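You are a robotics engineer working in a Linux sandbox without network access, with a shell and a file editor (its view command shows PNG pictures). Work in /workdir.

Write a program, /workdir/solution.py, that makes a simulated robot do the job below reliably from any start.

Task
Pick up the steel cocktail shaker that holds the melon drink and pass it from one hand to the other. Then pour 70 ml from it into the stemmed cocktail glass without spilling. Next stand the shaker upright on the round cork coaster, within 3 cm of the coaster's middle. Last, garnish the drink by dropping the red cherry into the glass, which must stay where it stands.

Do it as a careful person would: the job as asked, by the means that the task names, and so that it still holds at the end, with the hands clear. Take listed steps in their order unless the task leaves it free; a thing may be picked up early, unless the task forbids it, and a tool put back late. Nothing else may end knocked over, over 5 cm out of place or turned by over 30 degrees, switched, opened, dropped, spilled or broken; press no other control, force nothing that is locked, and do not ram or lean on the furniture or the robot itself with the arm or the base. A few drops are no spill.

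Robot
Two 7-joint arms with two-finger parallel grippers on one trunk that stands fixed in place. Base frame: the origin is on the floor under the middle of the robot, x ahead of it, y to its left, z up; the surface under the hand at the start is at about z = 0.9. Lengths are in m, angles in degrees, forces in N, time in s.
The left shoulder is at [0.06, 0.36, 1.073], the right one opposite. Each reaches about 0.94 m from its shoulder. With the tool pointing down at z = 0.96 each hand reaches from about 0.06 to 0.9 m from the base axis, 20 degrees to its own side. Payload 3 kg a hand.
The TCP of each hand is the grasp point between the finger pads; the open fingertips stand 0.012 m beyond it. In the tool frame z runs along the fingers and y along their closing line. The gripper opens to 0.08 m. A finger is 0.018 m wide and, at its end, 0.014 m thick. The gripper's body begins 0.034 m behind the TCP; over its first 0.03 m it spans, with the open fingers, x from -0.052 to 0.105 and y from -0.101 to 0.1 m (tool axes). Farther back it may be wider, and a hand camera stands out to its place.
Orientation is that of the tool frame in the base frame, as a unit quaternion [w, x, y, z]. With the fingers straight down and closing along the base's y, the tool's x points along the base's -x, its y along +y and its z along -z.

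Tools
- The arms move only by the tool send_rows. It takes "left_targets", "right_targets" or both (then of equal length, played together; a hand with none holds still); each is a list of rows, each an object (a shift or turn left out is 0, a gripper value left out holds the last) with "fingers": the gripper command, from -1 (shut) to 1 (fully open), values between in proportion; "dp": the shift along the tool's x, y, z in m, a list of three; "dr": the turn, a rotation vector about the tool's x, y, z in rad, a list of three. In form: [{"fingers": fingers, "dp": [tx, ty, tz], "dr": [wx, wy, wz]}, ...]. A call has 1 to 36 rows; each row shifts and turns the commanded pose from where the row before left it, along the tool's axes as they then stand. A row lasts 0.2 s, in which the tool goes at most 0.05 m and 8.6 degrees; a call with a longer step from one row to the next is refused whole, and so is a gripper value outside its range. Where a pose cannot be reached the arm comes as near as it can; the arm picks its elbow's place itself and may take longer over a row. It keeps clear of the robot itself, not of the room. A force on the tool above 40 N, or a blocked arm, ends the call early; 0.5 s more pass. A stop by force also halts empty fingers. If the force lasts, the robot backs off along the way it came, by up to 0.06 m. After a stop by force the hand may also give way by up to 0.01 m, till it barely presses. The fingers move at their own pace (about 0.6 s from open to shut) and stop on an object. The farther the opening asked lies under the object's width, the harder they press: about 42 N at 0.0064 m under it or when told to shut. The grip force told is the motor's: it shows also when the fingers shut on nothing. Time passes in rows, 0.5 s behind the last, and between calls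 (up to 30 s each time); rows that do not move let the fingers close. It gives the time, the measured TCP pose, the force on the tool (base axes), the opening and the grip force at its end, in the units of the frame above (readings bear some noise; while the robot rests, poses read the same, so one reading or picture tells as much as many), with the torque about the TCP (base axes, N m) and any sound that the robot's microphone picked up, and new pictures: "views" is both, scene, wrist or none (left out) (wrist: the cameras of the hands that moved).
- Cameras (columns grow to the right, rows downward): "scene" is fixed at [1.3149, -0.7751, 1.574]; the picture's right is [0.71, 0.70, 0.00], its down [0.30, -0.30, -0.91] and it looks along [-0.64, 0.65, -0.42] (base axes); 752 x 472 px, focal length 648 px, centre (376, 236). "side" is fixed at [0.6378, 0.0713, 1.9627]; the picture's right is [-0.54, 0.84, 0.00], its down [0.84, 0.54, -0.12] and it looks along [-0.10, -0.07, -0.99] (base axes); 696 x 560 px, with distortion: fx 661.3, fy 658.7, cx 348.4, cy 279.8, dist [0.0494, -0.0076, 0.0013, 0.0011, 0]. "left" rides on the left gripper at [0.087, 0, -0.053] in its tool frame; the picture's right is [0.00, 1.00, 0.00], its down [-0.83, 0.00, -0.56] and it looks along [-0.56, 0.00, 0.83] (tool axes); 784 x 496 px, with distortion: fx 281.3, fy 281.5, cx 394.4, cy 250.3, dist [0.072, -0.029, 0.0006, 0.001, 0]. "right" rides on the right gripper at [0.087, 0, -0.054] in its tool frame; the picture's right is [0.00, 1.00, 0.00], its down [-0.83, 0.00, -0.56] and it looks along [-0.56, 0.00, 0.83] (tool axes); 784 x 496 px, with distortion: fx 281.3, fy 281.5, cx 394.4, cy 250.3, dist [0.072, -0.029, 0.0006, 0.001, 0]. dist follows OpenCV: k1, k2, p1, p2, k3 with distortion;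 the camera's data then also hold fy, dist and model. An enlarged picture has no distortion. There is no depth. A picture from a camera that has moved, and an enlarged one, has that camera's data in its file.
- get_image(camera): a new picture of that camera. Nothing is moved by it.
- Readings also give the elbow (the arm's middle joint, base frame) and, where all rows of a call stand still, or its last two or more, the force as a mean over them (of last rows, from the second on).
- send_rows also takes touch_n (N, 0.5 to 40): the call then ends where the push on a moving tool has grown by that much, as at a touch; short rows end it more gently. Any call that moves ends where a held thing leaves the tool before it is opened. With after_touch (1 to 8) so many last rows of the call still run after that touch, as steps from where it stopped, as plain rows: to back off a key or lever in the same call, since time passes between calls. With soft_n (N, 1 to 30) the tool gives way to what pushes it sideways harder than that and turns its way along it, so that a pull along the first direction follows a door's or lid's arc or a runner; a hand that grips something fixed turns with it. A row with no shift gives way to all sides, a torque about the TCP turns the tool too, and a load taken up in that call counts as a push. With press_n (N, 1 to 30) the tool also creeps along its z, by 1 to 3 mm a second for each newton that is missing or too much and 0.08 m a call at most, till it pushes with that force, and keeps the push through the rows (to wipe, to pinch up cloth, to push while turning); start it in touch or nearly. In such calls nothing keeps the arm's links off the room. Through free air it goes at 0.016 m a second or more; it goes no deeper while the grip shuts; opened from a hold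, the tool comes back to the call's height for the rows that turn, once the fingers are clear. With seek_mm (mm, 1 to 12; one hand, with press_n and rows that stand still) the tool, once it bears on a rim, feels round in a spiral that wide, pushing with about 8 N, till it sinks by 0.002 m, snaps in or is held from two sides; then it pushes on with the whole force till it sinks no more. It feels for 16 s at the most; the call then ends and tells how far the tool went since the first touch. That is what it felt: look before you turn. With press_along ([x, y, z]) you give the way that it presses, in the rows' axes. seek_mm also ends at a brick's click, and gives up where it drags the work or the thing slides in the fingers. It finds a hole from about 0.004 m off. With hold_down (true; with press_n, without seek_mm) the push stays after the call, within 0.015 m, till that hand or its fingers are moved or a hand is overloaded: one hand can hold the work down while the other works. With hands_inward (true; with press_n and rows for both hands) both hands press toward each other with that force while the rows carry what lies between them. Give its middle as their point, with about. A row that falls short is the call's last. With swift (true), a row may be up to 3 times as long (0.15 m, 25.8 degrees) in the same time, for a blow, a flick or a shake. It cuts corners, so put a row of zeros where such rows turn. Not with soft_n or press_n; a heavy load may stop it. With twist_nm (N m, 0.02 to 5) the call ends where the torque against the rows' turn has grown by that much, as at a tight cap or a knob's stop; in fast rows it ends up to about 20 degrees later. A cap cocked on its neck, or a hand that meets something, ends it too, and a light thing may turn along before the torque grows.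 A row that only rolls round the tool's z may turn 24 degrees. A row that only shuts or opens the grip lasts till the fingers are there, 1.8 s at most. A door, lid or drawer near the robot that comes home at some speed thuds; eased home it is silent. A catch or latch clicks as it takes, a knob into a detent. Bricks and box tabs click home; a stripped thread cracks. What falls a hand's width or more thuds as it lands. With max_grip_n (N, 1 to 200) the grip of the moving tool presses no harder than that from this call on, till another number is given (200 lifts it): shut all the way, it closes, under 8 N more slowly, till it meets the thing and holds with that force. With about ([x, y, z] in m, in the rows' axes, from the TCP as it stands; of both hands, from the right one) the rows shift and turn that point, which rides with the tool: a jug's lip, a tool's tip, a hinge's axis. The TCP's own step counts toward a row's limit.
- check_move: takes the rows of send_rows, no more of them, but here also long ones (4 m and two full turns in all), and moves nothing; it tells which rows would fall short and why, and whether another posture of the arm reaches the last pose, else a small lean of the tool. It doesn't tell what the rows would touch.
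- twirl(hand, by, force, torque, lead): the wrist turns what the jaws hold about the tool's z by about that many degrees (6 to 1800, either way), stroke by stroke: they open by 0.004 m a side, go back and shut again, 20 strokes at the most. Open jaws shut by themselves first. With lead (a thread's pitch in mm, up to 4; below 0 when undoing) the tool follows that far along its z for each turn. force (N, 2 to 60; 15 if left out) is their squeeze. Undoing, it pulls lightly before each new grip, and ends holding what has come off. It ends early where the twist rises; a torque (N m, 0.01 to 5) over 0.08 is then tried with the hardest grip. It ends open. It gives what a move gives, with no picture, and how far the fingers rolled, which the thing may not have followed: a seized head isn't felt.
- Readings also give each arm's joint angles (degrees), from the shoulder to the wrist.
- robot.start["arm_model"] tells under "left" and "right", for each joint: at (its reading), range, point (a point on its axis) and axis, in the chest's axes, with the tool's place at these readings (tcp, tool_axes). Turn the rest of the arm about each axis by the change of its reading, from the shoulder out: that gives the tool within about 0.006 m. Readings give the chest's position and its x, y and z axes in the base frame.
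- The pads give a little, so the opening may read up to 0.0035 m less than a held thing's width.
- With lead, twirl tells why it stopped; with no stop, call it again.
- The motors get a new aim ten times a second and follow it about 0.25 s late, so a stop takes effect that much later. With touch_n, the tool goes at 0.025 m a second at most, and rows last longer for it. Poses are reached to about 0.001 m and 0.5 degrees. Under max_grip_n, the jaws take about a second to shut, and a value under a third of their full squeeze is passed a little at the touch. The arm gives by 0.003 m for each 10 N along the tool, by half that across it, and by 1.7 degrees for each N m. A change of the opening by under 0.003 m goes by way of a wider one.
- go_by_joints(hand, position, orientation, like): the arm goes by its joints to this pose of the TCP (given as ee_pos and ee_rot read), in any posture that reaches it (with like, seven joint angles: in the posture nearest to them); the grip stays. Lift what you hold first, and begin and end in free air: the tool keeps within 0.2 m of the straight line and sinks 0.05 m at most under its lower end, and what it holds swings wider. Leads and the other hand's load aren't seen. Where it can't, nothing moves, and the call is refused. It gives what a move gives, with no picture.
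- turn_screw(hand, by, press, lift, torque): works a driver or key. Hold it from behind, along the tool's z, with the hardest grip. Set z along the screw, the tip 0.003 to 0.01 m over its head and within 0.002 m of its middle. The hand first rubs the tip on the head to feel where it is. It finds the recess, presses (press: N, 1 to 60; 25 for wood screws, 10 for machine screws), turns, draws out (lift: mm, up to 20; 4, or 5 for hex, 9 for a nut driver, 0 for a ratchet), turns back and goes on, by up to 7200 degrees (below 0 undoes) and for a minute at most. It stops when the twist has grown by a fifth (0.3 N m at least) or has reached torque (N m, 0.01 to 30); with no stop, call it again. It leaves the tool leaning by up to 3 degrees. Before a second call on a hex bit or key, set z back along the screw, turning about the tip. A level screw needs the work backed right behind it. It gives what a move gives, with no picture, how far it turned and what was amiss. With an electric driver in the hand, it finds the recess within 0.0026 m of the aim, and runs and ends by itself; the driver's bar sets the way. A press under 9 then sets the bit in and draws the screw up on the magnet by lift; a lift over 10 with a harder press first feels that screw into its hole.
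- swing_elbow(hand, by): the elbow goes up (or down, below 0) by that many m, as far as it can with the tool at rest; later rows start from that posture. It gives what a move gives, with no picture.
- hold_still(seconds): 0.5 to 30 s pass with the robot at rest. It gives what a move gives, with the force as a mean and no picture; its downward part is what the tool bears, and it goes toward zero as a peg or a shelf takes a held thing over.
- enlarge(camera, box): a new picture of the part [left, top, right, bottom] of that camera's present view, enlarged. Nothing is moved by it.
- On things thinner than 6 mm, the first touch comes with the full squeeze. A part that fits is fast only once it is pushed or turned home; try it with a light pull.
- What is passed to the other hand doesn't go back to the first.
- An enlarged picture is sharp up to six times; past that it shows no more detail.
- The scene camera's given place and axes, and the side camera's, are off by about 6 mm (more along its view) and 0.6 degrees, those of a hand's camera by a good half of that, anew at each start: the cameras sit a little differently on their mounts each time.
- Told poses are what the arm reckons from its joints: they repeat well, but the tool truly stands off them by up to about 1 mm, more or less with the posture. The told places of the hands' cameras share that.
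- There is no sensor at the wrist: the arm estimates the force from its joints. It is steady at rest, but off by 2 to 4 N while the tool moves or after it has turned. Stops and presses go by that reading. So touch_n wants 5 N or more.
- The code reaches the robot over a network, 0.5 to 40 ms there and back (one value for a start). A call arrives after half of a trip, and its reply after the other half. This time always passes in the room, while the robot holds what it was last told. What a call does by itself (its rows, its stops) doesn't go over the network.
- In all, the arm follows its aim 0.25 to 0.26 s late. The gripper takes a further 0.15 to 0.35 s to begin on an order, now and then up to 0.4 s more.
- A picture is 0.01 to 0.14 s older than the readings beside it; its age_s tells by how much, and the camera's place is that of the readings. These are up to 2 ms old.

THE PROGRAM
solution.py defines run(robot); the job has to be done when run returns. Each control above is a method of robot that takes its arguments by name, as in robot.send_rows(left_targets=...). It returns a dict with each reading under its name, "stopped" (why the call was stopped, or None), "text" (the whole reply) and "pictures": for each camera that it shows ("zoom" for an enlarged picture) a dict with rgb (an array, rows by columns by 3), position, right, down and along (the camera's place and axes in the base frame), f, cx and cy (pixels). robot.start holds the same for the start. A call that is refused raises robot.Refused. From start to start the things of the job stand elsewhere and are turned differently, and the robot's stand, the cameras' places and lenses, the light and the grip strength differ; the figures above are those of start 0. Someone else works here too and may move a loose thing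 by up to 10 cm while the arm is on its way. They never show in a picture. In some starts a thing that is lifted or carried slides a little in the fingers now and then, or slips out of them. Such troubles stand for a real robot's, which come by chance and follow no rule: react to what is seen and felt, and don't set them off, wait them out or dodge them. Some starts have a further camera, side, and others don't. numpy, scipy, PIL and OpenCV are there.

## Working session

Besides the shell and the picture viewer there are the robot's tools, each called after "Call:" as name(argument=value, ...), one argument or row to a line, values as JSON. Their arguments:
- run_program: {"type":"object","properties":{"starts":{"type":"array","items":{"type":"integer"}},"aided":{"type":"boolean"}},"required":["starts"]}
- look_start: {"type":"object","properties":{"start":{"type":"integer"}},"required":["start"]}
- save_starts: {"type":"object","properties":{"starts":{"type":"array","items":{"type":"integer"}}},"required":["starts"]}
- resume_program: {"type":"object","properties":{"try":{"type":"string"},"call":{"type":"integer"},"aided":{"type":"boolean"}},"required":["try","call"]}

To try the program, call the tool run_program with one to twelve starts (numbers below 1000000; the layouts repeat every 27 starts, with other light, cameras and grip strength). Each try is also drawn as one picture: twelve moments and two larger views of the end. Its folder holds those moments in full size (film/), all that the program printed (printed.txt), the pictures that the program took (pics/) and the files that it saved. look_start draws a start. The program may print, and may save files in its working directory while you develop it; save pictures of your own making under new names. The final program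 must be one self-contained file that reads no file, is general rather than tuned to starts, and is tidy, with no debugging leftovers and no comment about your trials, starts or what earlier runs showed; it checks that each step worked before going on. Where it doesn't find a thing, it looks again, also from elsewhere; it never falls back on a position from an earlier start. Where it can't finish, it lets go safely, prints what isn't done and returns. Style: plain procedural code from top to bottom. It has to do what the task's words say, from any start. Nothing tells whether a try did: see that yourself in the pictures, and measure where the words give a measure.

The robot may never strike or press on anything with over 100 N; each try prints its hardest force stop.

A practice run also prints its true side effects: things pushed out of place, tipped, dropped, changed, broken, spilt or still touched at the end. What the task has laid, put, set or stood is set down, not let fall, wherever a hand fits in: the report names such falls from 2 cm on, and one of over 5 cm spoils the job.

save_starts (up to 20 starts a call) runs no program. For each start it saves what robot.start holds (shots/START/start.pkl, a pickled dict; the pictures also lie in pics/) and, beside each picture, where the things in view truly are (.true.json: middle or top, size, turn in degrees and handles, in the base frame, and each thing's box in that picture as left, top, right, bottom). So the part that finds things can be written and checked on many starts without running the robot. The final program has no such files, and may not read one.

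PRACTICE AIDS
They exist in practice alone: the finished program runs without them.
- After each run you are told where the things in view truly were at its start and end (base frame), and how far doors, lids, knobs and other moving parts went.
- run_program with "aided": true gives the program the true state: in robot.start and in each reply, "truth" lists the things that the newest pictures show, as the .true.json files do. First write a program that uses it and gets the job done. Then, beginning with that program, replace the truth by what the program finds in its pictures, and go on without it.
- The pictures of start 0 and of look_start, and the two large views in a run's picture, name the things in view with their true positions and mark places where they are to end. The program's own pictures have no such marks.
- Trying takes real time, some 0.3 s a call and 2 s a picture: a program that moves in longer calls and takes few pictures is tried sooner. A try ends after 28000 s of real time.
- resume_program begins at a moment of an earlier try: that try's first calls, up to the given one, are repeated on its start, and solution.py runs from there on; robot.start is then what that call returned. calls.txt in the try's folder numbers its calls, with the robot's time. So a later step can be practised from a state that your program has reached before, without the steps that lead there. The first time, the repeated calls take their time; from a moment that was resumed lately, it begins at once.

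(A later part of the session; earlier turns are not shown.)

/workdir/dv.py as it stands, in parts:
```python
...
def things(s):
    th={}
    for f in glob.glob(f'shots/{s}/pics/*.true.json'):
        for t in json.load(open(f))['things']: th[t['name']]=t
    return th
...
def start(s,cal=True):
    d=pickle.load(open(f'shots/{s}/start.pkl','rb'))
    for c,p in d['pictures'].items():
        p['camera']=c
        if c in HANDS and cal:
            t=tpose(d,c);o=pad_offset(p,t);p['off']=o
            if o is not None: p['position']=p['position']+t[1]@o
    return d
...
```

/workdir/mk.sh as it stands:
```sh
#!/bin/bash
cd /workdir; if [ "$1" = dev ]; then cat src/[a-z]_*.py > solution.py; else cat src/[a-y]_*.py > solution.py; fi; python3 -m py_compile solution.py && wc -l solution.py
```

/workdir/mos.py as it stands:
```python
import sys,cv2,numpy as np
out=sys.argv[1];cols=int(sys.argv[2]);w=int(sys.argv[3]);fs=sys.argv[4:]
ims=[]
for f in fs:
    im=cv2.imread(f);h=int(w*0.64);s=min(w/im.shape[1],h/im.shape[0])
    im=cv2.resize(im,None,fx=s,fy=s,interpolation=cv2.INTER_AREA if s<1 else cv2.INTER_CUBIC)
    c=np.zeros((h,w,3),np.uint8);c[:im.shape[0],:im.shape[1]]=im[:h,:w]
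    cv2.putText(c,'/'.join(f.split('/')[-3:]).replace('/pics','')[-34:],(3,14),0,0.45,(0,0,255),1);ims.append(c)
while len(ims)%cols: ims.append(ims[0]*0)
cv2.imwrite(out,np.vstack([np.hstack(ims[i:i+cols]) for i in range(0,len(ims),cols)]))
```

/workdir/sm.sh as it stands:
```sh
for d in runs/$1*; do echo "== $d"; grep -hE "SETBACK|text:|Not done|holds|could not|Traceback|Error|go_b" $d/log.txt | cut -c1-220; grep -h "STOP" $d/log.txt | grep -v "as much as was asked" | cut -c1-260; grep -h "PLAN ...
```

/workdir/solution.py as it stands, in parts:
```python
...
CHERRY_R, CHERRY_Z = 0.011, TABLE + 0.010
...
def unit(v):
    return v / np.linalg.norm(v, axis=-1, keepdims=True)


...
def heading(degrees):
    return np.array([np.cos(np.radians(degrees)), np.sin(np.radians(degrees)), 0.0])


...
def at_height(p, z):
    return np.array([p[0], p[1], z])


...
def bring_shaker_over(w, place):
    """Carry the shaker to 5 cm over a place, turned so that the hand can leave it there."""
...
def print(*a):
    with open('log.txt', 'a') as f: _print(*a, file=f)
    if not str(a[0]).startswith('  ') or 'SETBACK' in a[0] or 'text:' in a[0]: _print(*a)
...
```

Call:
run_program(
  starts=[162,163,164,143,144,145,158,159,160,161],
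  aided=true,
)

```text
start 162: the program ran to its end; ended at 71 s after 47 calls; force stops 0; side effects: none; picture: runs/023_start162/film.png
truly, at the start (base frame, m): right cocktail shaker middle [0.682, 0.238, 0.979], turned -90.0 degrees; cocktail glass middle [0.772, 0.073, 0.97], turned -81.0 degrees; coaster middle [0.638, -0.175, 0.903], turned 19.0 degrees; cocktail cherry middle [0.55, 0.15, 0.91], turned -37.0 degrees; right cocktail shaker lid middle [0.703, 0.282, 1.099], turned to 102.1 degrees (shut 0.0, open 104.0); right cocktail shaker strainer middle [0.697, 0.201, 1.105], turned to 102.0 degrees (shut 0.0, open 104.0)
truly, at the end (base frame, m): right cocktail shaker middle [0.675, 0.238, 0.979], turned -87.0 degrees; cocktail glass middle [0.772, 0.073, 0.97], turned -81.0 degrees; coaster middle [0.638, -0.175, 0.903], turned 19.0 degrees; cocktail cherry middle [0.55, 0.15, 0.91], turned -37.0 degrees; right cocktail shaker lid middle [0.694, 0.284, 1.098], turned to 103.1 degrees (shut 0.0, open 104.0); right cocktail shaker strainer middle [0.693, 0.202, 1.105], turned to 102.5 degrees (shut 0.0, open 104.0)
truly, parts that move: right cocktail shaker lid turns from 0 (shut) to 104 (open) degrees: 102.1 at the start, 102.1 to 103.1 on the way, 103.1 at the end; right cocktail shaker strainer turns from 0 (shut) to 104 (open) degrees: 102 at the start, 102 to 102.5 on the way, 102.5 at the end; third lane button slides from 0 (shut) to 3 (open) mm: -0 at the start, -0 to -0 on the way, -0 at the end; fourth lane button slides from 0 (shut) to 3 (open) mm: -0 at the start, -0 to -0 on the way, -0 at the end
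TEST fail pass
  SETBACK forced
  SETBACK forced
  SETBACK forced
Not done: picking up and passing the shaker, pouring, standing the shaker on the coaster, the garnish; forced.

start 163: the program ran to its end; ended at 142 s after 79 calls; force stops 0; side effects: none; picture: runs/023_start163/film.png
truly, at the start (base frame, m): right cocktail shaker middle [0.749, 0.199, 0.979], turned -90.0 degrees; cocktail glass middle [0.763, -0.106, 0.97], turned 139.0 degrees; coaster middle [0.582, -0.23, 0.903], turned -128.0 degrees; cocktail cherry middle [0.648, -0.047, 0.91], turned -3.0 degrees; right cocktail shaker strainer middle [0.764, 0.162, 1.105], turned to 102.0 degrees (shut 0.0, open 104.0); right cocktail shaker lid middle [0.77, 0.243, 1.099], turned to 102.1 degrees (shut 0.0, open 104.0)
truly, at the end (base frame, m): right cocktail shaker middle [0.579, -0.237, 0.985], turned 140.0 degrees; cocktail glass middle [0.763, -0.106, 0.97], turned 139.0 degrees; coaster middle [0.582, -0.23, 0.903], turned -128.0 degrees; cocktail cherry middle [0.648, -0.047, 0.91], turned -3.0 degrees; right cocktail shaker lid middle [0.6, -0.283, 1.104], turned to 103.2 degrees (shut 0.0, open 104.0); right cocktail shaker strainer middle [0.541, -0.226, 1.111], turned to 102.4 degrees (shut 0.0, open 104.0); lime wedge middle [0.71, -0.433, 0.909], turned -90.0 degrees; lane drive switch middle [0.613, -0.75, 0.915], turned to 90.0 degrees (shut 0.0, open 90.0); third lane button middle [0.92, 0.189, 0.9], slid to -0.0 (shut 0.0, open 0.003)
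truly, parts that move: right cocktail shaker strainer turns from 0 (shut) to 104 (open) degrees: 102 at the start, 102 to 102.4 on the way, 102.4 at the end; right cocktail shaker lid turns from 0 (shut) to 104 (open) degrees: 102.1 at the start, 102.1 to 103.2 on the way, 103.2 at the end; third lane button slides from 0 (shut) to 3 (open) mm: -0 at the start, -0 to -0 on the way, -0 at the end; second lane button slides from 0 (shut) to 3 (open) mm: -0 at the start, -0 to -0 on the way, -0 at the end; fourth lane button slides from 0 (shut) to 3 (open) mm: -0 at the start, -0 to -0 on the way, -0 at the end; fifth lane button slides from 0 (shut) to 3 (open) mm: -0 at the start, -0 to -0 on the way, -0 at the end; lane drive switch turns from 0 (shut) to 90 (open) degrees: 90 at the start, 90 to 90 on the way, 90 at the end
TEST fail pour
  SETBACK forced
  SETBACK forced
  SETBACK forced
Not done: pouring, standing the shaker on the coaster, the garnish; forced.

start 164: the program ran to its end; ended at 234 s after 154 calls; force stops 0; side effects: none; picture: runs/023_start164/film.png
truly, at the start (base frame, m): right cocktail shaker middle [0.652, 0.413, 0.979], turned -90.0 degrees; cocktail glass middle [0.84, 0.114, 0.97], turned -100.0 degrees; coaster middle [0.853, -0.189, 0.903], turned -112.0 degrees; cocktail cherry middle [0.763, 0.317, 0.91], turned 48.0 degrees; right cocktail shaker strainer middle [0.667, 0.376, 1.105], turned to 102.0 degrees (shut 0.0, open 104.0); right cocktail shaker lid middle [0.673, 0.457, 1.099], turned to 102.1 degrees (shut 0.0, open 104.0)
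truly, at the end (base frame, m): right cocktail shaker middle [0.845, -0.192, 0.985], turned 120.0 degrees; cocktail glass middle [0.84, 0.114, 0.97], turned -100.0 degrees; coaster middle [0.853, -0.189, 0.903], turned -111.0 degrees; cocktail cherry middle [0.765, 0.316, 0.91], turned 50.0 degrees; third lane button middle [0.97, 0.289, 0.9], slid to -0.0 (shut 0.0, open 0.003); second lane button middle [0.992, 0.584, 0.9], slid to -0.0 (shut 0.0, open 0.003)
truly, parts that move: right cocktail shaker strainer turns from 0 (shut) to 104 (open) degrees: 102 at the start, 102 to 103.1 on the way, 103.1 at the end; right cocktail shaker lid turns from 0 (shut) to 104 (open) degrees: 102.1 at the start, 100.4 to 104 on the way, 100.7 at the end; third lane button slides from 0 (shut) to 3 (open) mm: -0 at the start, -0 to -0 on the way, -0 at the end; second lane button slides from 0 (shut) to 3 (open) mm: -0 at the start, -0 to -0 on the way, -0 at the end; fourth lane button slides from 0 (shut) to 3 (open) mm: -0 at the start, -0 to -0 on the way, -0 at the end; fifth lane button slides from 0 (shut) to 3 (open) mm: -0 at the start, -0 to -0 on the way, -0 at the end; lane drive switch turns from 0 (shut) to 90 (open) degrees: 90 at the start, 90 to 90 on the way, 90 at the end
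TEST fail drop
The glass holds 71 ml.
  SETBACK forced
  SETBACK forced
  SETBACK forced
Not done: the garnish; forced.

start 143: the program ran to its end; ended at 219 s after 147 calls; force stops 0; side effects: none; picture: runs/023_start143/film.png
truly, at the start (base frame, m): right cocktail shaker middle [0.611, 0.046, 0.979], turned -90.0 degrees; cocktail glass middle [0.658, -0.164, 0.97], turned 50.0 degrees; coaster middle [0.738, -0.429, 0.903], turned 95.0 degrees; cocktail cherry middle [0.58, -0.038, 0.91], turned -109.0 degrees; right cocktail shaker lid middle [0.632, 0.09, 1.099], turned to 102.1 degrees (shut 0.0, open 104.0); right cocktail shaker strainer middle [0.626, 0.009, 1.105], turned to 102.0 degrees (shut 0.0, open 104.0)
truly, at the end (base frame, m): right cocktail shaker middle [0.727, -0.43, 0.985], turned 110.0 degrees; cocktail glass middle [0.658, -0.164, 0.97], turned 50.0 degrees; coaster middle [0.738, -0.429, 0.903], turned 95.0 degrees; cocktail cherry middle [0.664, -0.161, 1.002], turned 109.0 degrees; right cocktail shaker lid middle [0.723, -0.477, 1.105], turned to 99.3 degrees (shut 0.0, open 104.0); lane drive switch middle [0.562, -0.75, 0.915], turned to 90.0 degrees (shut 0.0, open 90.0); right cocktail shaker strainer middle [0.699, -0.4, 1.111], turned to 104.0 degrees (shut 0.0, open 104.0); lime wedge middle [0.66, -0.477, 0.909], turned -90.0 degrees; bar spoon middle [0.502, -0.95, 0.904], turned -90.0 degrees
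truly, parts that move: right cocktail shaker lid turns from 0 (shut) to 104 (open) degrees: 102.1 at the start, 99 to 102.6 on the way, 99.3 at the end; right cocktail shaker strainer turns from 0 (shut) to 104 (open) degrees: 102 at the start, 102 to 104 on the way, 104 at the end; fourth lane button slides from 0 (shut) to 3 (open) mm: -0 at the start, -0 to -0 on the way, -0 at the end; third lane button slides from 0 (shut) to 3 (open) mm: -0 at the start, -0 to -0 on the way, -0 at the end; fifth lane button slides from 0 (shut) to 3 (open) mm: -0 at the start, -0 to -0 on the way, -0 at the end; lane drive switch turns from 0 (shut) to 90 (open) degrees: 90 at the start, 90 to 90 on the way, 90 at the end; sixth lane button slides from 0 (shut) to 3 (open) mm: -0 at the start, -0 to -0 on the way, -0 at the end
The glass holds 70 ml.

start 144: the program ran to its end; ended at 209 s after 142 calls; force stops 0; side effects: none; picture: runs/023_start144/film.png
truly, at the start (base frame, m): right cocktail shaker middle [0.67, 0.298, 0.979], turned -90.0 degrees; cocktail glass middle [0.764, -0.015, 0.97], turned 133.0 degrees; coaster middle [0.65, -0.257, 0.903], turned 52.0 degrees; cocktail cherry middle [0.598, 0.155, 0.91], turned -57.0 degrees; right cocktail shaker strainer middle [0.685, 0.261, 1.105], turned to 102.0 degrees (shut 0.0, open 104.0); right cocktail shaker lid middle [0.691, 0.342, 1.099], turned to 102.1 degrees (shut 0.0, open 104.0)
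truly, at the end (base frame, m): right cocktail shaker middle [0.642, -0.259, 0.985], turned 120.0 degrees; cocktail glass middle [0.764, -0.015, 0.97], turned 133.0 degrees; coaster middle [0.651, -0.257, 0.903], turned 52.0 degrees; cocktail cherry middle [0.756, -0.011, 1.003], turned -11.0 degrees; right cocktail shaker lid middle [0.646, -0.307, 1.105], turned to 100.0 degrees (shut 0.0, open 104.0); right cocktail shaker strainer middle [0.61, -0.234, 1.111], turned to 102.9 degrees (shut 0.0, open 104.0); third lane button middle [0.92, 0.189, 0.9], slid to -0.0 (shut 0.0, open 0.003); lime wedge middle [0.744, -0.4, 0.909], turned -90.0 degrees; lane drive switch middle [0.613, -0.75, 0.915], turned to 90.0 degrees (shut 0.0, open 90.0)
truly, parts that move: right cocktail shaker strainer turns from 0 (shut) to 104 (open) degrees: 102 at the start, 102 to 102.9 on the way, 102.9 at the end; right cocktail shaker lid turns from 0 (shut) to 104 (open) degrees: 102.1 at the start, 99.7 to 103 on the way, 100 at the end; third lane button slides from 0 (shut) to 3 (open) mm: -0 at the start, -0 to -0 on the way, -0 at the end; second lane button slides from 0 (shut) to 3 (open) mm: -0 at the start, -0 to -0 on the way, -0 at the end; fourth lane button slides from 0 (shut) to 3 (open) mm: -0 at the start, -0 to -0 on the way, -0 at the end; fifth lane button slides from 0 (shut) to 3 (open) mm: -0 at the start, -0 to -0 on the way, -0 at the end; lane drive switch turns from 0 (shut) to 90 (open) degrees: 90 at the start, 90 to 90 on the way, 90 at the end
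The glass holds 69 ml.

start 145: the program ran to its end; ended at 206 s after 142 calls; force stops 0; side effects: none; picture: runs/023_start145/film.png
truly, at the start (base frame, m): right cocktail shaker middle [0.752, 0.144, 0.979], turned -90.0 degrees; cocktail glass middle [0.69, -0.016, 0.97], turned 97.0 degrees; coaster middle [0.681, -0.212, 0.903], turned -53.0 degrees; cocktail cherry middle [0.554, 0.201, 0.91], turned 160.0 degrees; right cocktail shaker lid middle [0.773, 0.188, 1.099], turned to 102.1 degrees (shut 0.0, open 104.0); right cocktail shaker strainer middle [0.767, 0.107, 1.105], turned to 102.0 degrees (shut 0.0, open 104.0)
truly, at the end (base frame, m): right cocktail shaker middle [0.673, -0.214, 0.985], turned 121.0 degrees; cocktail glass middle [0.69, -0.016, 0.97], turned 97.0 degrees; coaster middle [0.682, -0.212, 0.903], turned -53.0 degrees; cocktail cherry middle [0.688, -0.024, 1.002], turned 160.0 degrees; right cocktail shaker lid middle [0.677, -0.261, 1.105], turned to 99.5 degrees (shut 0.0, open 104.0); right cocktail shaker strainer middle [0.64, -0.19, 1.111], turned to 102.8 degrees (shut 0.0, open 104.0); lime wedge middle [0.71, -0.32, 0.909], turned -90.0 degrees; third lane button middle [0.92, 0.189, 0.9], slid to -0.0 (shut 0.0, open 0.003)
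truly, parts that move: right cocktail shaker lid turns from 0 (shut) to 104 (open) degrees: 102.1 at the start, 99.3 to 102.7 on the way, 99.5 at the end; right cocktail shaker strainer turns from 0 (shut) to 104 (open) degrees: 102 at the start, 102 to 102.8 on the way, 102.8 at the end; third lane button slides from 0 (shut) to 3 (open) mm: -0 at the start, -0 to -0 on the way, -0 at the end; fourth lane button slides from 0 (shut) to 3 (open) mm: -0 at the start, -0 to -0 on the way, -0 at the end; second lane button slides from 0 (shut) to 3 (open) mm: -0 at the start, -0 to -0 on the way, -0 at the end; fifth lane button slides from 0 (shut) to 3 (open) mm: -0 at the start, -0 to -0 on the way, -0 at the end
The glass holds 69 ml.

start 158: the program ran to its end; ended at 229 s after 148 calls; force stops 0; side effects: none; picture: runs/023_start158/film.png
truly, at the start (base frame, m): right cocktail shaker middle [0.759, -0.001, 0.979], turned -90.0 degrees; cocktail glass middle [0.748, -0.143, 0.97], turned 145.0 degrees; coaster middle [0.74, -0.351, 0.903], turned -40.0 degrees; cocktail cherry middle [0.651, -0.046, 0.91], turned -163.0 degrees; right cocktail shaker lid middle [0.78, 0.043, 1.099], turned to 102.1 degrees (shut 0.0, open 104.0); right cocktail shaker strainer middle [0.774, -0.038, 1.105], turned to 102.0 degrees (shut 0.0, open 104.0)
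truly, at the end (base frame, m): right cocktail shaker middle [0.731, -0.352, 0.985], turned 110.0 degrees; cocktail glass middle [0.748, -0.143, 0.97], turned 145.0 degrees; coaster middle [0.742, -0.35, 0.903], turned -40.0 degrees; cocktail cherry middle [0.74, -0.131, 1.004], turned 88.0 degrees; right cocktail shaker lid middle [0.727, -0.399, 1.105], turned to 99.5 degrees (shut 0.0, open 104.0); right cocktail shaker strainer middle [0.704, -0.322, 1.111], turned to 102.7 degrees (shut 0.0, open 104.0); lane drive switch middle [0.613, -0.7, 0.915], turned to 90.0 degrees (shut 0.0, open 90.0); lime wedge middle [0.71, -0.467, 0.909], turned -90.0 degrees
truly, parts that move: right cocktail shaker lid turns from 0 (shut) to 104 (open) degrees: 102.1 at the start, 99.2 to 102.6 on the way, 99.5 at the end; right cocktail shaker strainer turns from 0 (shut) to 104 (open) degrees: 102 at the start, 102 to 102.7 on the way, 102.7 at the end; fourth lane button slides from 0 (shut) to 3 (open) mm: -0 at the start, -0 to -0 on the way, -0 at the end; third lane button slides from 0 (shut) to 3 (open) mm: -0 at the start, -0 to -0 on the way, -0 at the end; fifth lane button slides from 0 (shut) to 3 (open) mm: -0 at the start, -0 to -0 on the way, -0 at the end; lane drive switch turns from 0 (shut) to 90 (open) degrees: 90 at the start, 90 to 90 on the way, 90 at the end; sixth lane button slides from 0 (shut) to 3 (open) mm: -0 at the start, -0 to -0 on the way, -0 at the end
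The glass holds 70 ml.

start 159: the program ran to its end; ended at 214 s after 142 calls; force stops 0; side effects: none; picture: runs/023_start159/film.png
truly, at the start (base frame, m): right cocktail shaker middle [0.777, 0.336, 0.979], turned -90.0 degrees; cocktail glass middle [0.84, -0.083, 0.97], turned -61.0 degrees; coaster middle [0.644, -0.033, 0.903], turned -32.0 degrees; cocktail cherry middle [0.807, 0.158, 0.91], turned -65.0 degrees; right cocktail shaker strainer middle [0.792, 0.299, 1.105], turned to 102.0 degrees (shut 0.0, open 104.0); right cocktail shaker lid middle [0.798, 0.38, 1.099], turned to 102.1 degrees (shut 0.0, open 104.0)
truly, at the end (base frame, m): right cocktail shaker middle [0.639, -0.034, 0.985], turned 140.0 degrees; cocktail glass middle [0.84, -0.083, 0.97], turned -61.0 degrees; coaster middle [0.645, -0.032, 0.903], turned -32.0 degrees; cocktail cherry middle [0.84, -0.094, 1.003], turned -70.0 degrees; right cocktail shaker lid middle [0.659, -0.078, 1.105], turned to 101.1 degrees (shut 0.0, open 104.0); right cocktail shaker strainer middle [0.6, -0.022, 1.111], turned to 102.7 degrees (shut 0.0, open 104.0); lime wedge middle [0.76, -0.322, 0.909], turned -90.0 degrees; third lane button middle [0.97, 0.189, 0.9], slid to -0.0 (shut 0.0, open 0.003)
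truly, parts that move: right cocktail shaker strainer turns from 0 (shut) to 104 (open) degrees: 102 at the start, 102 to 102.7 on the way, 102.7 at the end; right cocktail shaker lid turns from 0 (shut) to 104 (open) degrees: 102.1 at the start, 100.8 to 104 on the way, 101.1 at the end; second lane button slides from 0 (shut) to 3 (open) mm: -0 at the start, -0 to -0 on the way, -0 at the end; third lane button slides from 0 (shut) to 3 (open) mm: -0 at the start, -0 to -0 on the way, -0 at the end; fourth lane button slides from 0 (shut) to 3 (open) mm: -0 at the start, -0 to -0 on the way, -0 at the end; fifth lane button slides from 0 (shut) to 3 (open) mm: -0 at the start, -0 to -0 on the way, -0 at the end
The glass holds 70 ml.

start 160: the program ran to its end; ended at 215 s after 147 calls; force stops 0; side effects: none; picture: runs/023_start160/film.png
truly, at the start (base frame, m): right cocktail shaker middle [0.57, 0.432, 0.979], turned -90.0 degrees; cocktail glass middle [0.717, 0.141, 0.97], turned 27.0 degrees; coaster middle [0.626, -0.058, 0.903], turned -21.0 degrees; cocktail cherry middle [0.697, 0.297, 0.91], turned -92.0 degrees; right cocktail shaker strainer middle [0.585, 0.395, 1.105], turned to 102.0 degrees (shut 0.0, open 104.0); right cocktail shaker lid middle [0.591, 0.476, 1.099], turned to 102.1 degrees (shut 0.0, open 104.0)
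truly, at the end (base frame, m): right cocktail shaker middle [0.619, -0.058, 0.985], turned 140.0 degrees; cocktail glass middle [0.717, 0.141, 0.97], turned 27.0 degrees; coaster middle [0.626, -0.058, 0.903], turned -22.0 degrees; cocktail cherry middle [0.714, 0.148, 1.002], turned -157.0 degrees; right cocktail shaker lid middle [0.639, -0.101, 1.105], turned to 99.4 degrees (shut 0.0, open 104.0); right cocktail shaker strainer middle [0.58, -0.046, 1.111], turned to 103.0 degrees (shut 0.0, open 104.0); lime wedge middle [0.71, -0.219, 0.909], turned -90.0 degrees; third lane button middle [0.92, 0.239, 0.9], slid to -0.0 (shut 0.0, open 0.003)
truly, parts that move: right cocktail shaker strainer turns from 0 (shut) to 104 (open) degrees: 102 at the start, 102 to 103 on the way, 103 at the end; right cocktail shaker lid turns from 0 (shut) to 104 (open) degrees: 102.1 at the start, 99.1 to 102.8 on the way, 99.4 at the end; second lane button slides from 0 (shut) to 3 (open) mm: -0 at the start, -0 to -0 on the way, -0 at the end; third lane button slides from 0 (shut) to 3 (open) mm: -0 at the start, -0 to -0 on the way, -0 at the end; fourth lane button slides from 0 (shut) to 3 (open) mm: -0 at the start, -0 to -0 on the way, -0 at the end
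The glass holds 69 ml.

start 161: the program ran to its end; ended at 214 s after 142 calls; force stops 0; side effects: none; picture: runs/023_start161/film.png
truly, at the start (base frame, m): right cocktail shaker middle [0.774, 0.211, 0.979], turned -90.0 degrees; cocktail glass middle [0.667, -0.035, 0.97], turned 160.0 degrees; coaster middle [0.673, -0.191, 0.903], turned 99.0 degrees; cocktail cherry middle [0.619, 0.069, 0.91], turned -123.0 degrees; right cocktail shaker lid middle [0.795, 0.255, 1.099], turned to 102.1 degrees (shut 0.0, open 104.0); right cocktail shaker strainer middle [0.789, 0.174, 1.105], turned to 102.0 degrees (shut 0.0, open 104.0); lime wedge middle [0.667, -0.3, 0.909], turned -90.0 degrees
truly, at the end (base frame, m): right cocktail shaker middle [0.663, -0.194, 0.985], turned 131.0 degrees; cocktail glass middle [0.667, -0.035, 0.97], turned 160.0 degrees; coaster middle [0.674, -0.191, 0.903], turned 99.0 degrees; cocktail cherry middle [0.68, -0.04, 1.004], turned 168.0 degrees; right cocktail shaker lid middle [0.675, -0.241, 1.105], turned to 100.3 degrees (shut 0.0, open 104.0); right cocktail shaker strainer middle [0.626, -0.176, 1.111], turned to 102.6 degrees (shut 0.0, open 104.0); lime wedge middle [0.667, -0.3, 0.909], turned -90.0 degrees; lane drive switch middle [0.612, -0.65, 0.915], turned to 90.0 degrees (shut 0.0, open 90.0)
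truly, parts that move: right cocktail shaker lid turns from 0 (shut) to 104 (open) degrees: 102.1 at the start, 100.1 to 102.9 on the way, 100.3 at the end; right cocktail shaker strainer turns from 0 (shut) to 104 (open) degrees: 102 at the start, 102 to 102.6 on the way, 102.6 at the end; third lane button slides from 0 (shut) to 3 (open) mm: -0 at the start, -0 to -0 on the way, -0 at the end; fourth lane button slides from 0 (shut) to 3 (open) mm: -0 at the start, -0 to -0 on the way, -0 at the end; second lane button slides from 0 (shut) to 3 (open) mm: -0 at the start, -0 to -0 on the way, -0 at the end; fifth lane button slides from 0 (shut) to 3 (open) mm: -0 at the start, -0 to -0 on the way, -0 at the end; lane drive switch turns from 0 (shut) to 90 (open) degrees: 90 at the start, 90 to 90 on the way, 90 at the end
The glass holds 69 ml.
```

```bash
cd /workdir && bash sm.sh 023 | grep -E "==|PLAN|STOP|text|go_b" | cut -c1-170; grep -E "PLAN|HOLD #(9|1.|2.|3.) " runs/023_start143/log.txt | cut -c1-220; grep "^   #" runs/023_start143/log.txt | sed 's/\[[ 0-9-]*\] F/F/' | cut -c1-100 | sed -n '1,26p'; python3 mos.py tmp/m.png 4 320 runs/023_start143/film/*.png
```

```text
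== runs/023_start143
== runs/023_start144
== runs/023_start145
== runs/023_start158
== runs/023_start159
== runs/023_start160
== runs/023_start161
== runs/023_start162
== runs/023_start163
== runs/023_start164
  PLAN right its waiting place: 1.00 az 100 pitch 4
  PLAN left the shaker: 1.00 az 20 pitch 3
  HOLD #9 ['left'] sup 0.76 tcp [-0.0016 -0.0005  0.1082] pitch 3.1 mid [0.6093 0.0455 1.009 ] tilt 0.2 yaw -90.5 {'centre': [0.611, 0.046, 1.009], 'yaw': -89.0, 'tilt': 0, 'foot_top_z': [0.929, 1.088]}
  HOLD #11 ['left'] sup 0.77 tcp [-0.0019 -0.0008  0.1082] pitch 2.9 mid [0.6095 0.0455 1.0386] tilt 0.2 yaw -90.2 {'centre': [0.611, 0.046, 1.038], 'yaw': -90.0, 'tilt': 0, 'foot_top_z': [0.959, 1.118]}
  HOLD #13 ['left'] sup 0.73 tcp [-0.0031 -0.001   0.1091] pitch -7.7 mid [0.6055 0.0447 1.1501] tilt 10.7 yaw -87.7 {'centre': [0.607, 0.046, 1.15], 'yaw': -85.0, 'tilt': 11, 'foot_top_z': [1.061, 1.238]}
  PLAN left the right hand: 1.00 az -28 pitch -8
  HOLD #17 ['left'] sup 0.64 tcp [-0.0033 -0.0011  0.1099] pitch -9.5 mid [ 0.5107 -0.1305  1.153 ] tilt 2.2 yaw -133.9 {'centre': [0.512, -0.131, 1.153], 'yaw': -131.0, 'tilt': 4, 'foot_top_z': [1.07, 1.236]}
  HOLD #20 ['left', 'right'] sup 0.62 tcp [-0.0031 -0.0009  0.109 ] pitch -11.0 mid [ 0.5098 -0.1296  1.1538] tilt 3.5 yaw -130.7 {'centre': [0.511, -0.131, 1.153], 'yaw': -131.0, 'tilt': 4, 'foot_top_z': [1.07, 1.236]}
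  HOLD #26 ['right'] sup 0.54 tcp [0.0455 0.0005 0.0763] pitch 4.9 mid [ 0.5103 -0.1301  1.1519] tilt 3.3 yaw -131.2 {'centre': [0.512, -0.131, 1.151], 'yaw': -131.0, 'tilt': 3, 'foot_top_z': [1.069, 1.233]}
  PLAN right the glass: 0.87 az 75 pitch 5
  PLAN left a place to look from: 1.00 az -25 pitch 1
  HOLD #33 ['left', 'right'] sup 0.56 tcp [0.0443 0.001  0.077 ] pitch 4.6 mid [ 0.7147 -0.2695  1.1545] tilt 0.2 yaw -194.9 {'centre': [0.716, -0.271, 1.154], 'yaw': 165.0, 'tilt': 1, 'foot_top_z': [1.074, 1.233]}
  HOLD #35 ['right'] sup 0.67 tcp [0.0438 0.0009 0.0763] pitch 4.8 mid [ 0.7011 -0.2501  1.0873] tilt 54.7 yaw -209.1 {'centre': [0.702, -0.251, 1.087], 'yaw': -179.0, 'tilt': 55, 'foot_top_z': [0.994, 1.18]}
  HOLD #38 ['right'] sup 0.67 tcp [0.0437 0.0009 0.0764] pitch 4.8 mid [ 0.7007 -0.2505  1.0869] tilt 55.2 yaw -209.3 {'centre': [0.702, -0.251, 1.087], 'yaw': -179.0, 'tilt': 56, 'foot_top_z': [0.994, 1.18]}
  PLAN right set the shaker down: 1.00 az 75 pitch 4
  PLAN left a place to look from: 1.00 az -30 pitch -4
  PLAN left the cherry: 1.00 az 100 pitch 90
  PLAN left the glass: 1.00 az -15 pitch 75
   #1 7s send r18 [ 0.5  -0.3   1.28] F [-0.9, 1.0, 0.2] w 0.08 0.0  
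   #2 13s send l26 [0.498 0.01  1.133] F [1.6, -3.0, 1.9] w 0.08 0.0  
   #4 16s send l4 [0.527 0.023 1.011] F [-0.2, -4.5, 0.4] w 0.08 0.1  
   #6 19s send l7 [0.592 0.045 1.008] F [1.9, -3.1, 0.7] w 0.08 0.0  
   #7 20s send l1 [0.592 0.045 1.009] F [1.2, -3.5, 0.9] w 0.0673 40.6  
   #8 22s send l4 [0.592 0.045 1.038] F [1.5, -2.3, -5.0] w 0.0673 40.9  
   #10 24s send l4 [0.592 0.045 1.068] F [0.0, -2.8, -4.1] w 0.0673 41.0  
   #12 26s send l6 [0.592 0.045 1.183] F [1.0, -3.6, -4.8] w 0.0666 41.5  
   #14 28s send l4 [0.573 0.038 1.184] F [0.5, -2.1, -4.6] w 0.0661 41.1  
   #15 31s send l10 [ 0.497 -0.118  1.184] F [1.0, -3.4, -4.0] w 0.0663 41.4  
   #16 32s send r1 [ 0.5   -0.3    1.279] F [-1.1, -0.4, 0.1] w 0.066 0.0  
   #18 34s send r6 [ 0.59  -0.206  1.154] F [-0.8, -0.6, 1.4] w 0.066 0.1  
   #21 38s send r9 [ 0.532 -0.149  1.149] F [0.0, 1.8, -0.8] w 0.066 0.0  
   #22 39s send r1 [ 0.532 -0.149  1.149] F [0.5, 2.7, -0.5] w 0.0418 40.8  
   #23 40s send l1 [ 0.498 -0.118  1.185] F [0.3, -5.3, -0.3] w 0.08 0.1  
   #24 42s send l6 [ 0.432 -0.084  1.174] F [0.9, -6.5, 1.7] w 0.08 0.0  
   #25 44s send l7 [0.343 0.081 1.311] F [0.4, -4.2, 0.4] w 0.08 0.1  
   #27 48s send r13 [ 0.709 -0.298  1.152] F [-1.6, 1.4, -5.8] w 0.0418 41.6  
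   #28 51s send l12 [ 0.517 -0.097  1.076] F [2.2, -3.4, 3.2] w 0.08 0.1  
   #34 57s send r18 [ 0.692 -0.273  1.101] F [-1.5, 0.7, -6.5] w 0.0418 41.0  
   #36 61s send r13 [ 0.691 -0.273  1.101] F [-1.4, 0.2, -6.2] w 0.0418 40.7  
   #39 65s send r14 [ 0.69  -0.272  1.102] F [-1.3, -1.0, -5.6] w 0.0418 41.7  
   #42 69s send r14 [ 0.69  -0.272  1.104] F [-2.0, -0.9, -5.5] w 0.0418 40.4  
   #45 73s send r14 [ 0.69  -0.271  1.106] F [0.5, -1.3, -6.3] w 0.0418 41.2  
   #48 77s send r14 [ 0.689 -0.27   1.108] F [-1.2, 0.3, -7.0] w 0.0418 40.7  
   #51 81s send r14 [ 0.689 -0.269  1.11 ] F [-0.8, 0.6, -5.0] w 0.0418 41.2  
```

View /workdir/tmp/m.png

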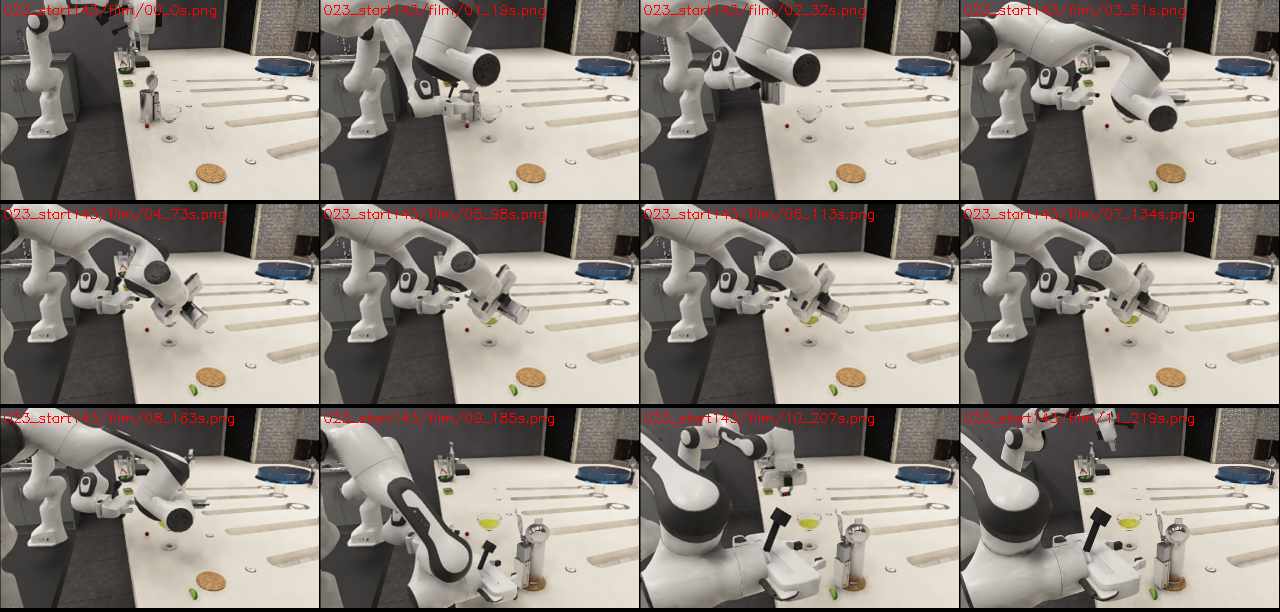

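```bash
cd /workdir && ./mk.sh dev && cat >> solution.py <<'EOF'

# test: the coaster and the cherry are elsewhere after the last look
ONCE = set()
_luc, _luch = line_up_on_coaster, line_up_on_cherry
def line_up_on_coaster(w):
    _luc(w)
    if "c" not in ONCE:
        ONCE.add("c"); rng = np.random.default_rng(int(w.robot.start["pictures"]["scene"]["rgb"].sum()) % 100000)
        d = heading(rng.uniform(-60, 30)) * rng.uniform(0.035, 0.09); print("TEST coaster", d.round(3))
        w.things["coaster"] = (w.things["coaster"][0] + d, np.eye(3)); bring_shaker_over(w, w.things["coaster"][0])
def line_up_on_cherry(w):
    hand, pose = _luch(w)
    if "h" not in ONCE:
        ONCE.add("h"); d = at_height(pose[1][:, 0], 0); pose = (pose[0] + 0.035 * unit(d), pose[1]); print("TEST cherry")
        w.things["cherry"] = (at_height(pose[0], CHERRY_Z), np.eye(3))
    return hand, pose
EOF
```

```text
1572 solution.py
```

Call:
run_program(
  starts=[171,173,176,179],
  aided=true,
)

```text
start 171: the program ran to its end; ended at 233 s after 164 calls; force stops 0; side effects: shaker right tipped; spilled 37 ml or g; lime wedge was pushed out of place; something was spilt; picture: runs/024_start171/film.png
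truly, at the start (base frame, m): right cocktail shaker middle [0.67, 0.298, 0.979], turned -90.0 degrees; cocktail glass middle [0.764, -0.015, 0.97], turned 133.0 degrees; coaster middle [0.65, -0.257, 0.903], turned 52.0 degrees; cocktail cherry middle [0.598, 0.155, 0.91], turned -57.0 degrees; right cocktail shaker strainer middle [0.685, 0.261, 1.105], turned to 102.0 degrees (shut 0.0, open 104.0); right cocktail shaker lid middle [0.691, 0.342, 1.099], turned to 102.1 degrees (shut 0.0, open 104.0)
truly, at the end (base frame, m): right cocktail shaker middle [0.698, -0.396, 0.934], turned 170.0 degrees; cocktail glass middle [0.764, -0.015, 0.97], turned 133.0 degrees; coaster middle [0.65, -0.255, 0.903], turned 49.0 degrees; cocktail cherry middle [0.754, -0.011, 1.003], turned -138.0 degrees; right cocktail shaker strainer middle [0.69, -0.52, 0.962], turned to 82.8 degrees (shut 0.0, open 104.0); right cocktail shaker lid middle [0.708, -0.51, 0.927], turned to 45.0 degrees (shut 0.0, open 104.0); lane drive switch middle [0.613, -0.75, 0.915], turned to 90.0 degrees (shut 0.0, open 90.0); third lane button middle [0.92, 0.189, 0.9], slid to -0.0 (shut 0.0, open 0.003); lime wedge middle [0.814, -0.418, 0.909], turned -102.0 degrees
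truly, parts that move: right cocktail shaker strainer turns from 0 (shut) to 104 (open) degrees: 102 at the start, 82.8 to 102.7 on the way, 82.8 at the end; right cocktail shaker lid turns from 0 (shut) to 104 (open) degrees: 102.1 at the start, 45 to 102.7 on the way, 45 at the end; third lane button slides from 0 (shut) to 3 (open) mm: -0 at the start, -0 to -0 on the way, -0 at the end; second lane button slides from 0 (shut) to 3 (open) mm: -0 at the start, -0 to -0 on the way, -0 at the end; fourth lane button slides from 0 (shut) to 3 (open) mm: -0 at the start, -0 to -0 on the way, -0 at the end; fifth lane button slides from 0 (shut) to 3 (open) mm: -0 at the start, -0 to -0 on the way, -0 at the end; lane drive switch turns from 0 (shut) to 90 (open) degrees: 90 at the start, 90 to 90 on the way, 90 at the end
The glass holds 70 ml.
TEST coaster [ 0.053 -0.026  0.   ]
Not done: the shaker does not stand at the coaster's middle.
TEST cherry

start 173: the program ran to its end; ended at 251 s after 181 calls; force stops 0; side effects: none; picture: runs/024_start173/film.png
truly, at the start (base frame, m): right cocktail shaker middle [0.625, 0.366, 0.979], turned -90.0 degrees; cocktail glass middle [0.586, -0.007, 0.97], turned 14.0 degrees; coaster middle [0.725, -0.129, 0.903], turned -22.0 degrees; cocktail cherry middle [0.499, 0.107, 0.91], turned 13.0 degrees; right cocktail shaker strainer middle [0.64, 0.329, 1.105], turned to 102.0 degrees (shut 0.0, open 104.0); right cocktail shaker lid middle [0.646, 0.41, 1.099], turned to 102.1 degrees (shut 0.0, open 104.0)
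truly, at the end (base frame, m): right cocktail shaker middle [0.719, -0.133, 0.985], turned 130.0 degrees; cocktail glass middle [0.586, -0.007, 0.97], turned 14.0 degrees; coaster middle [0.725, -0.128, 0.903], turned -22.0 degrees; cocktail cherry middle [0.591, 0.002, 1.003], turned 65.0 degrees; right cocktail shaker strainer middle [0.683, -0.114, 1.111], turned to 102.8 degrees (shut 0.0, open 104.0); right cocktail shaker lid middle [0.732, -0.18, 1.105], turned to 101.1 degrees (shut 0.0, open 104.0); lime wedge middle [0.66, -0.267, 0.909], turned -90.0 degrees; lane drive switch middle [0.563, -0.65, 0.915], turned to 90.0 degrees (shut 0.0, open 90.0); fourth lane button middle [0.876, -0.004, 0.9], slid to -0.0 (shut 0.0, open 0.003); fifth lane button middle [0.909, -0.296, 0.9], slid to -0.0 (shut 0.0, open 0.003)
truly, parts that move: right cocktail shaker strainer turns from 0 (shut) to 104 (open) degrees: 102 at the start, 102 to 102.8 on the way, 102.8 at the end; right cocktail shaker lid turns from 0 (shut) to 104 (open) degrees: 102.1 at the start, 99.9 to 102.9 on the way, 101.1 at the end; third lane button slides from 0 (shut) to 3 (open) mm: -0 at the start, -0 to -0 on the way, -0 at the end; second lane button slides from 0 (shut) to 3 (open) mm: -0 at the start, -0 to -0 on the way, -0 at the end; fourth lane button slides from 0 (shut) to 3 (open) mm: -0 at the start, -0 to -0 on the way, -0 at the end; fifth lane button slides from 0 (shut) to 3 (open) mm: -0 at the start, -0 to -0 on the way, -0 at the end; sixth lane button slides from 0 (shut) to 3 (open) mm: -0 at the start, -0 to -0 on the way, -0 at the end; lane drive switch turns from 0 (shut) to 90 (open) degrees: 90 at the start, 90 to 90 on the way, 90 at the end
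The glass holds 70 ml.
TEST coaster [ 0.068 -0.032  0.   ]
TEST cherry

start 176: the program ran to its end; ended at 270 s after 180 calls; force stops 0; side effects: none; picture: runs/024_start176/film.png
truly, at the start (base frame, m): right cocktail shaker middle [0.669, 0.567, 0.979], turned -90.0 degrees; cocktail glass middle [0.778, 0.171, 0.97], turned 2.0 degrees; coaster middle [0.606, -0.111, 0.903], turned -147.0 degrees; cocktail cherry middle [0.698, 0.208, 0.91], turned -128.0 degrees; right cocktail shaker strainer middle [0.684, 0.53, 1.105], turned to 102.0 degrees (shut 0.0, open 104.0); right cocktail shaker lid middle [0.69, 0.611, 1.099], turned to 102.1 degrees (shut 0.0, open 104.0); lime wedge middle [0.71, -0.18, 0.909], turned -90.0 degrees
truly, at the end (base frame, m): right cocktail shaker middle [0.601, -0.112, 0.985], turned 140.0 degrees; cocktail glass middle [0.778, 0.171, 0.97], turned 2.0 degrees; coaster middle [0.606, -0.11, 0.903], turned -147.0 degrees; right cocktail shaker lid middle [0.621, -0.157, 1.105], turned to 101.4 degrees (shut 0.0, open 104.0); third lane button middle [0.92, 0.239, 0.9], slid to -0.0 (shut 0.0, open 0.003); right cocktail shaker strainer middle [0.562, -0.1, 1.111], turned to 102.5 degrees (shut 0.0, open 104.0); second lane button middle [0.942, 0.534, 0.9], slid to -0.0 (shut 0.0, open 0.003); lime wedge middle [0.71, -0.18, 0.909], turned -90.0 degrees; lane drive switch middle [0.612, -0.7, 0.915], turned to 90.0 degrees (shut 0.0, open 90.0)
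truly, parts that move: right cocktail shaker strainer turns from 0 (shut) to 104 (open) degrees: 102 at the start, 102 to 102.7 on the way, 102.5 at the end; right cocktail shaker lid turns from 0 (shut) to 104 (open) degrees: 102.1 at the start, 99.9 to 102.8 on the way, 101.4 at the end; second lane button slides from 0 (shut) to 3 (open) mm: -0 at the start, -0 to -0 on the way, -0 at the end; third lane button slides from 0 (shut) to 3 (open) mm: -0 at the start, -0 to -0 on the way, -0 at the end; first lane button slides from 0 (shut) to 3 (open) mm: -0 at the start, -0 to -0 on the way, -0 at the end; fourth lane button slides from 0 (shut) to 3 (open) mm: -0 at the start, -0 to -0 on the way, -0 at the end; fifth lane button slides from 0 (shut) to 3 (open) mm: -0 at the start, -0 to -0 on the way, -0 at the end; lane drive switch turns from 0 (shut) to 90 (open) degrees: 90 at the start, 90 to 90 on the way, 90 at the end
The glass holds 69 ml.
TEST coaster [0.075 0.032 0.   ]
TEST cherry

start 179: the program ran to its end; ended at 259 s after 187 calls; force stops 0; side effects: none; picture: runs/024_start179/film.png
truly, at the start (base frame, m): right cocktail shaker middle [0.708, 0.364, 0.979], turned -90.0 degrees; cocktail glass middle [0.851, -0.001, 0.97], turned -2.0 degrees; coaster middle [0.665, -0.111, 0.903], turned 107.0 degrees; cocktail cherry middle [0.711, 0.101, 0.91], turned 89.0 degrees; right cocktail shaker strainer middle [0.723, 0.327, 1.105], turned to 102.0 degrees (shut 0.0, open 104.0); right cocktail shaker lid middle [0.729, 0.408, 1.099], turned to 102.1 degrees (shut 0.0, open 104.0)
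truly, at the end (base frame, m): right cocktail shaker middle [0.66, -0.114, 0.985], turned 130.0 degrees; cocktail glass middle [0.851, -0.001, 0.97], turned -2.0 degrees; coaster middle [0.667, -0.109, 0.903], turned 107.0 degrees; cocktail cherry middle [0.853, 0.007, 1.003], turned -120.0 degrees; right cocktail shaker lid middle [0.672, -0.161, 1.105], turned to 100.5 degrees (shut 0.0, open 104.0); right cocktail shaker strainer middle [0.623, -0.095, 1.111], turned to 103.1 degrees (shut 0.0, open 104.0); lime wedge middle [0.76, -0.286, 0.909], turned -90.0 degrees; third lane button middle [0.97, 0.239, 0.9], slid to -0.0 (shut 0.0, open 0.003); lane drive switch middle [0.662, -0.7, 0.915], turned to 90.0 degrees (shut 0.0, open 90.0)
truly, parts that move: right cocktail shaker strainer turns from 0 (shut) to 104 (open) degrees: 102 at the start, 102 to 103.1 on the way, 103.1 at the end; right cocktail shaker lid turns from 0 (shut) to 104 (open) degrees: 102.1 at the start, 99.8 to 102.9 on the way, 100.5 at the end; third lane button slides from 0 (shut) to 3 (open) mm: -0 at the start, -0 to -0 on the way, -0 at the end; second lane button slides from 0 (shut) to 3 (open) mm: -0 at the start, -0 to -0 on the way, -0 at the end; fourth lane button slides from 0 (shut) to 3 (open) mm: -0 at the start, -0 to -0 on the way, -0 at the end; fifth lane button slides from 0 (shut) to 3 (open) mm: -0 at the start, -0 to -0 on the way, -0 at the end; lane drive switch turns from 0 (shut) to 90 (open) degrees: 90 at the start, 90 to 90 on the way, 90 at the end
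The glass holds 69 ml.
TEST coaster [0.05  0.015 0.   ]
TEST cherry
```

```bash
cd /workdir && grep -A16 "TEST coaster" runs/024_start171/log.txt | cut -c1-250; ls runs/024_start171/pics | grep png | tail -32 | tr '\n' ' '
```

```text
TEST coaster [ 0.053 -0.026  0.   ]
  HOLD #114 ['right'] sup 0.61 tcp [ 0.0462 -0.0006  0.0757] pitch 5.1 mid [ 0.6449 -0.2625  1.0353] tilt 0.3 yaw -239.9 {'centre': [0.645, -0.262, 1.034], 'yaw': 120.0, 'tilt': 1, 'foot_top_z': [0.954, 1.114]}
  PLAN right set the shaker down: 1.00 az 30 pitch 5
   #115 172s send r13 [ 0.671 -0.302  1.032] [  4   6  -6 135 140  54  24] F [2.0, -4.6, -0.2] w 0.042 30.2  
  HOLD #117 ['left', 'right'] sup 0.59 tcp [ 0.0464 -0.0007  0.0766] pitch 5.1 mid [ 0.6977 -0.2878  1.035 ] tilt 0.4 yaw -240.0 {'centre': [0.698, -0.288, 1.034], 'yaw': 120.0, 'tilt': 0, 'foot_top_z': [0.954, 1.114]}
   #118 174s send r2 [ 0.671 -0.301  1.012] [  4   9  -6 135 141  56  23] F [1.8, -5.2, -0.2] w 0.042 29.7  
   #119 176s send r5 [ 0.672 -0.301  0.991] [  4  11  -6 135 142  58  21] F [-0.5, -0.3, -2.9] w 0.042 30.1  
   #120 179s send r17 [ 0.671 -0.302  0.983] [  4  12  -6 135 142  59  20] F [1.5, 0.9, -3.2] w 0.042 29.7 STOP stopped in row 13 (right hand): the force on the tool changed by as much as was asked; the commanded pose now lies on the row's line, as f
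   #121 180s send r1 [ 0.671 -0.302  0.983] [  4  12  -6 135 142  59  20] F [1.3, 0.5, -2.5] w 0.0699 0.2  
   #122 182s send r6 [ 0.605 -0.339  0.989] [  0   3  -9 147 136  63  20] F [2.5, -0.4, -3.3] w 0.0699 0.1  
   #125 185s send r9 [ 0.672 -0.301  0.982] [  3  13  -6 135 142  59  20] F [0.4, -1.1, -1.8] w 0.0699 0.1  
   #126 186s send r1 [ 0.672 -0.302  0.982] [  3  13  -6 135 142  59  20] F [0.6, 1.3, -1.9] w 0.0 23.3  
   #127 188s send r1 [ 0.672 -0.302  0.982] [  3  13  -6 135 142  59  20] F [0.7, 1.2, -2.3] w 0.0703 0.1  
   #128 189s send r5 [ 0.608 -0.34   0.988] [  0   4  -8 147 136  63  20] F [2.5, 0.9, -2.0] w 0.0703 0.1  
   #129 192s send l8 [0.501 0.122 1.115] [ 17 -18  -2 155 128  64  32] F [-1.5, -3.5, -1.2] w 0.08 0.0  
   #130 194s send r8 [ 0.521 -0.51   1.147] [-14 -22 -21 149  97  62  49] F [1.2, 1.4, -3.0] w 0.0703 0.2  
Not done: the shaker does not stand at the coaster's middle.
109_zoom.png 111_zoom.png 112_right.png 114_zoom.png 117_zoom.png 118_right.png 120_zoom.png 122_zoom.png 126_zoom.png 128_zoom.png 129_right.png 133_scene.png 134_left.png 135_side.png 136_right.png 138_left.png 139_right.png 146_left.png 147_right.png 158_left.png 160_left.png 167_scene.png 168_right.png 169_left.png 170_side.png 173_left.png 175_left.png 182_left.png 188_scene.png 189_right.png 190_left.png 191_side.png 
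```

```bash
cd /workdir && P=runs/024_start171/pics; python3 mos.py tmp/m.png 2 500 $P/138_left.png $P/139_right.png $P/146_left.png $P/147_right.png
```

```text
(no output)
```

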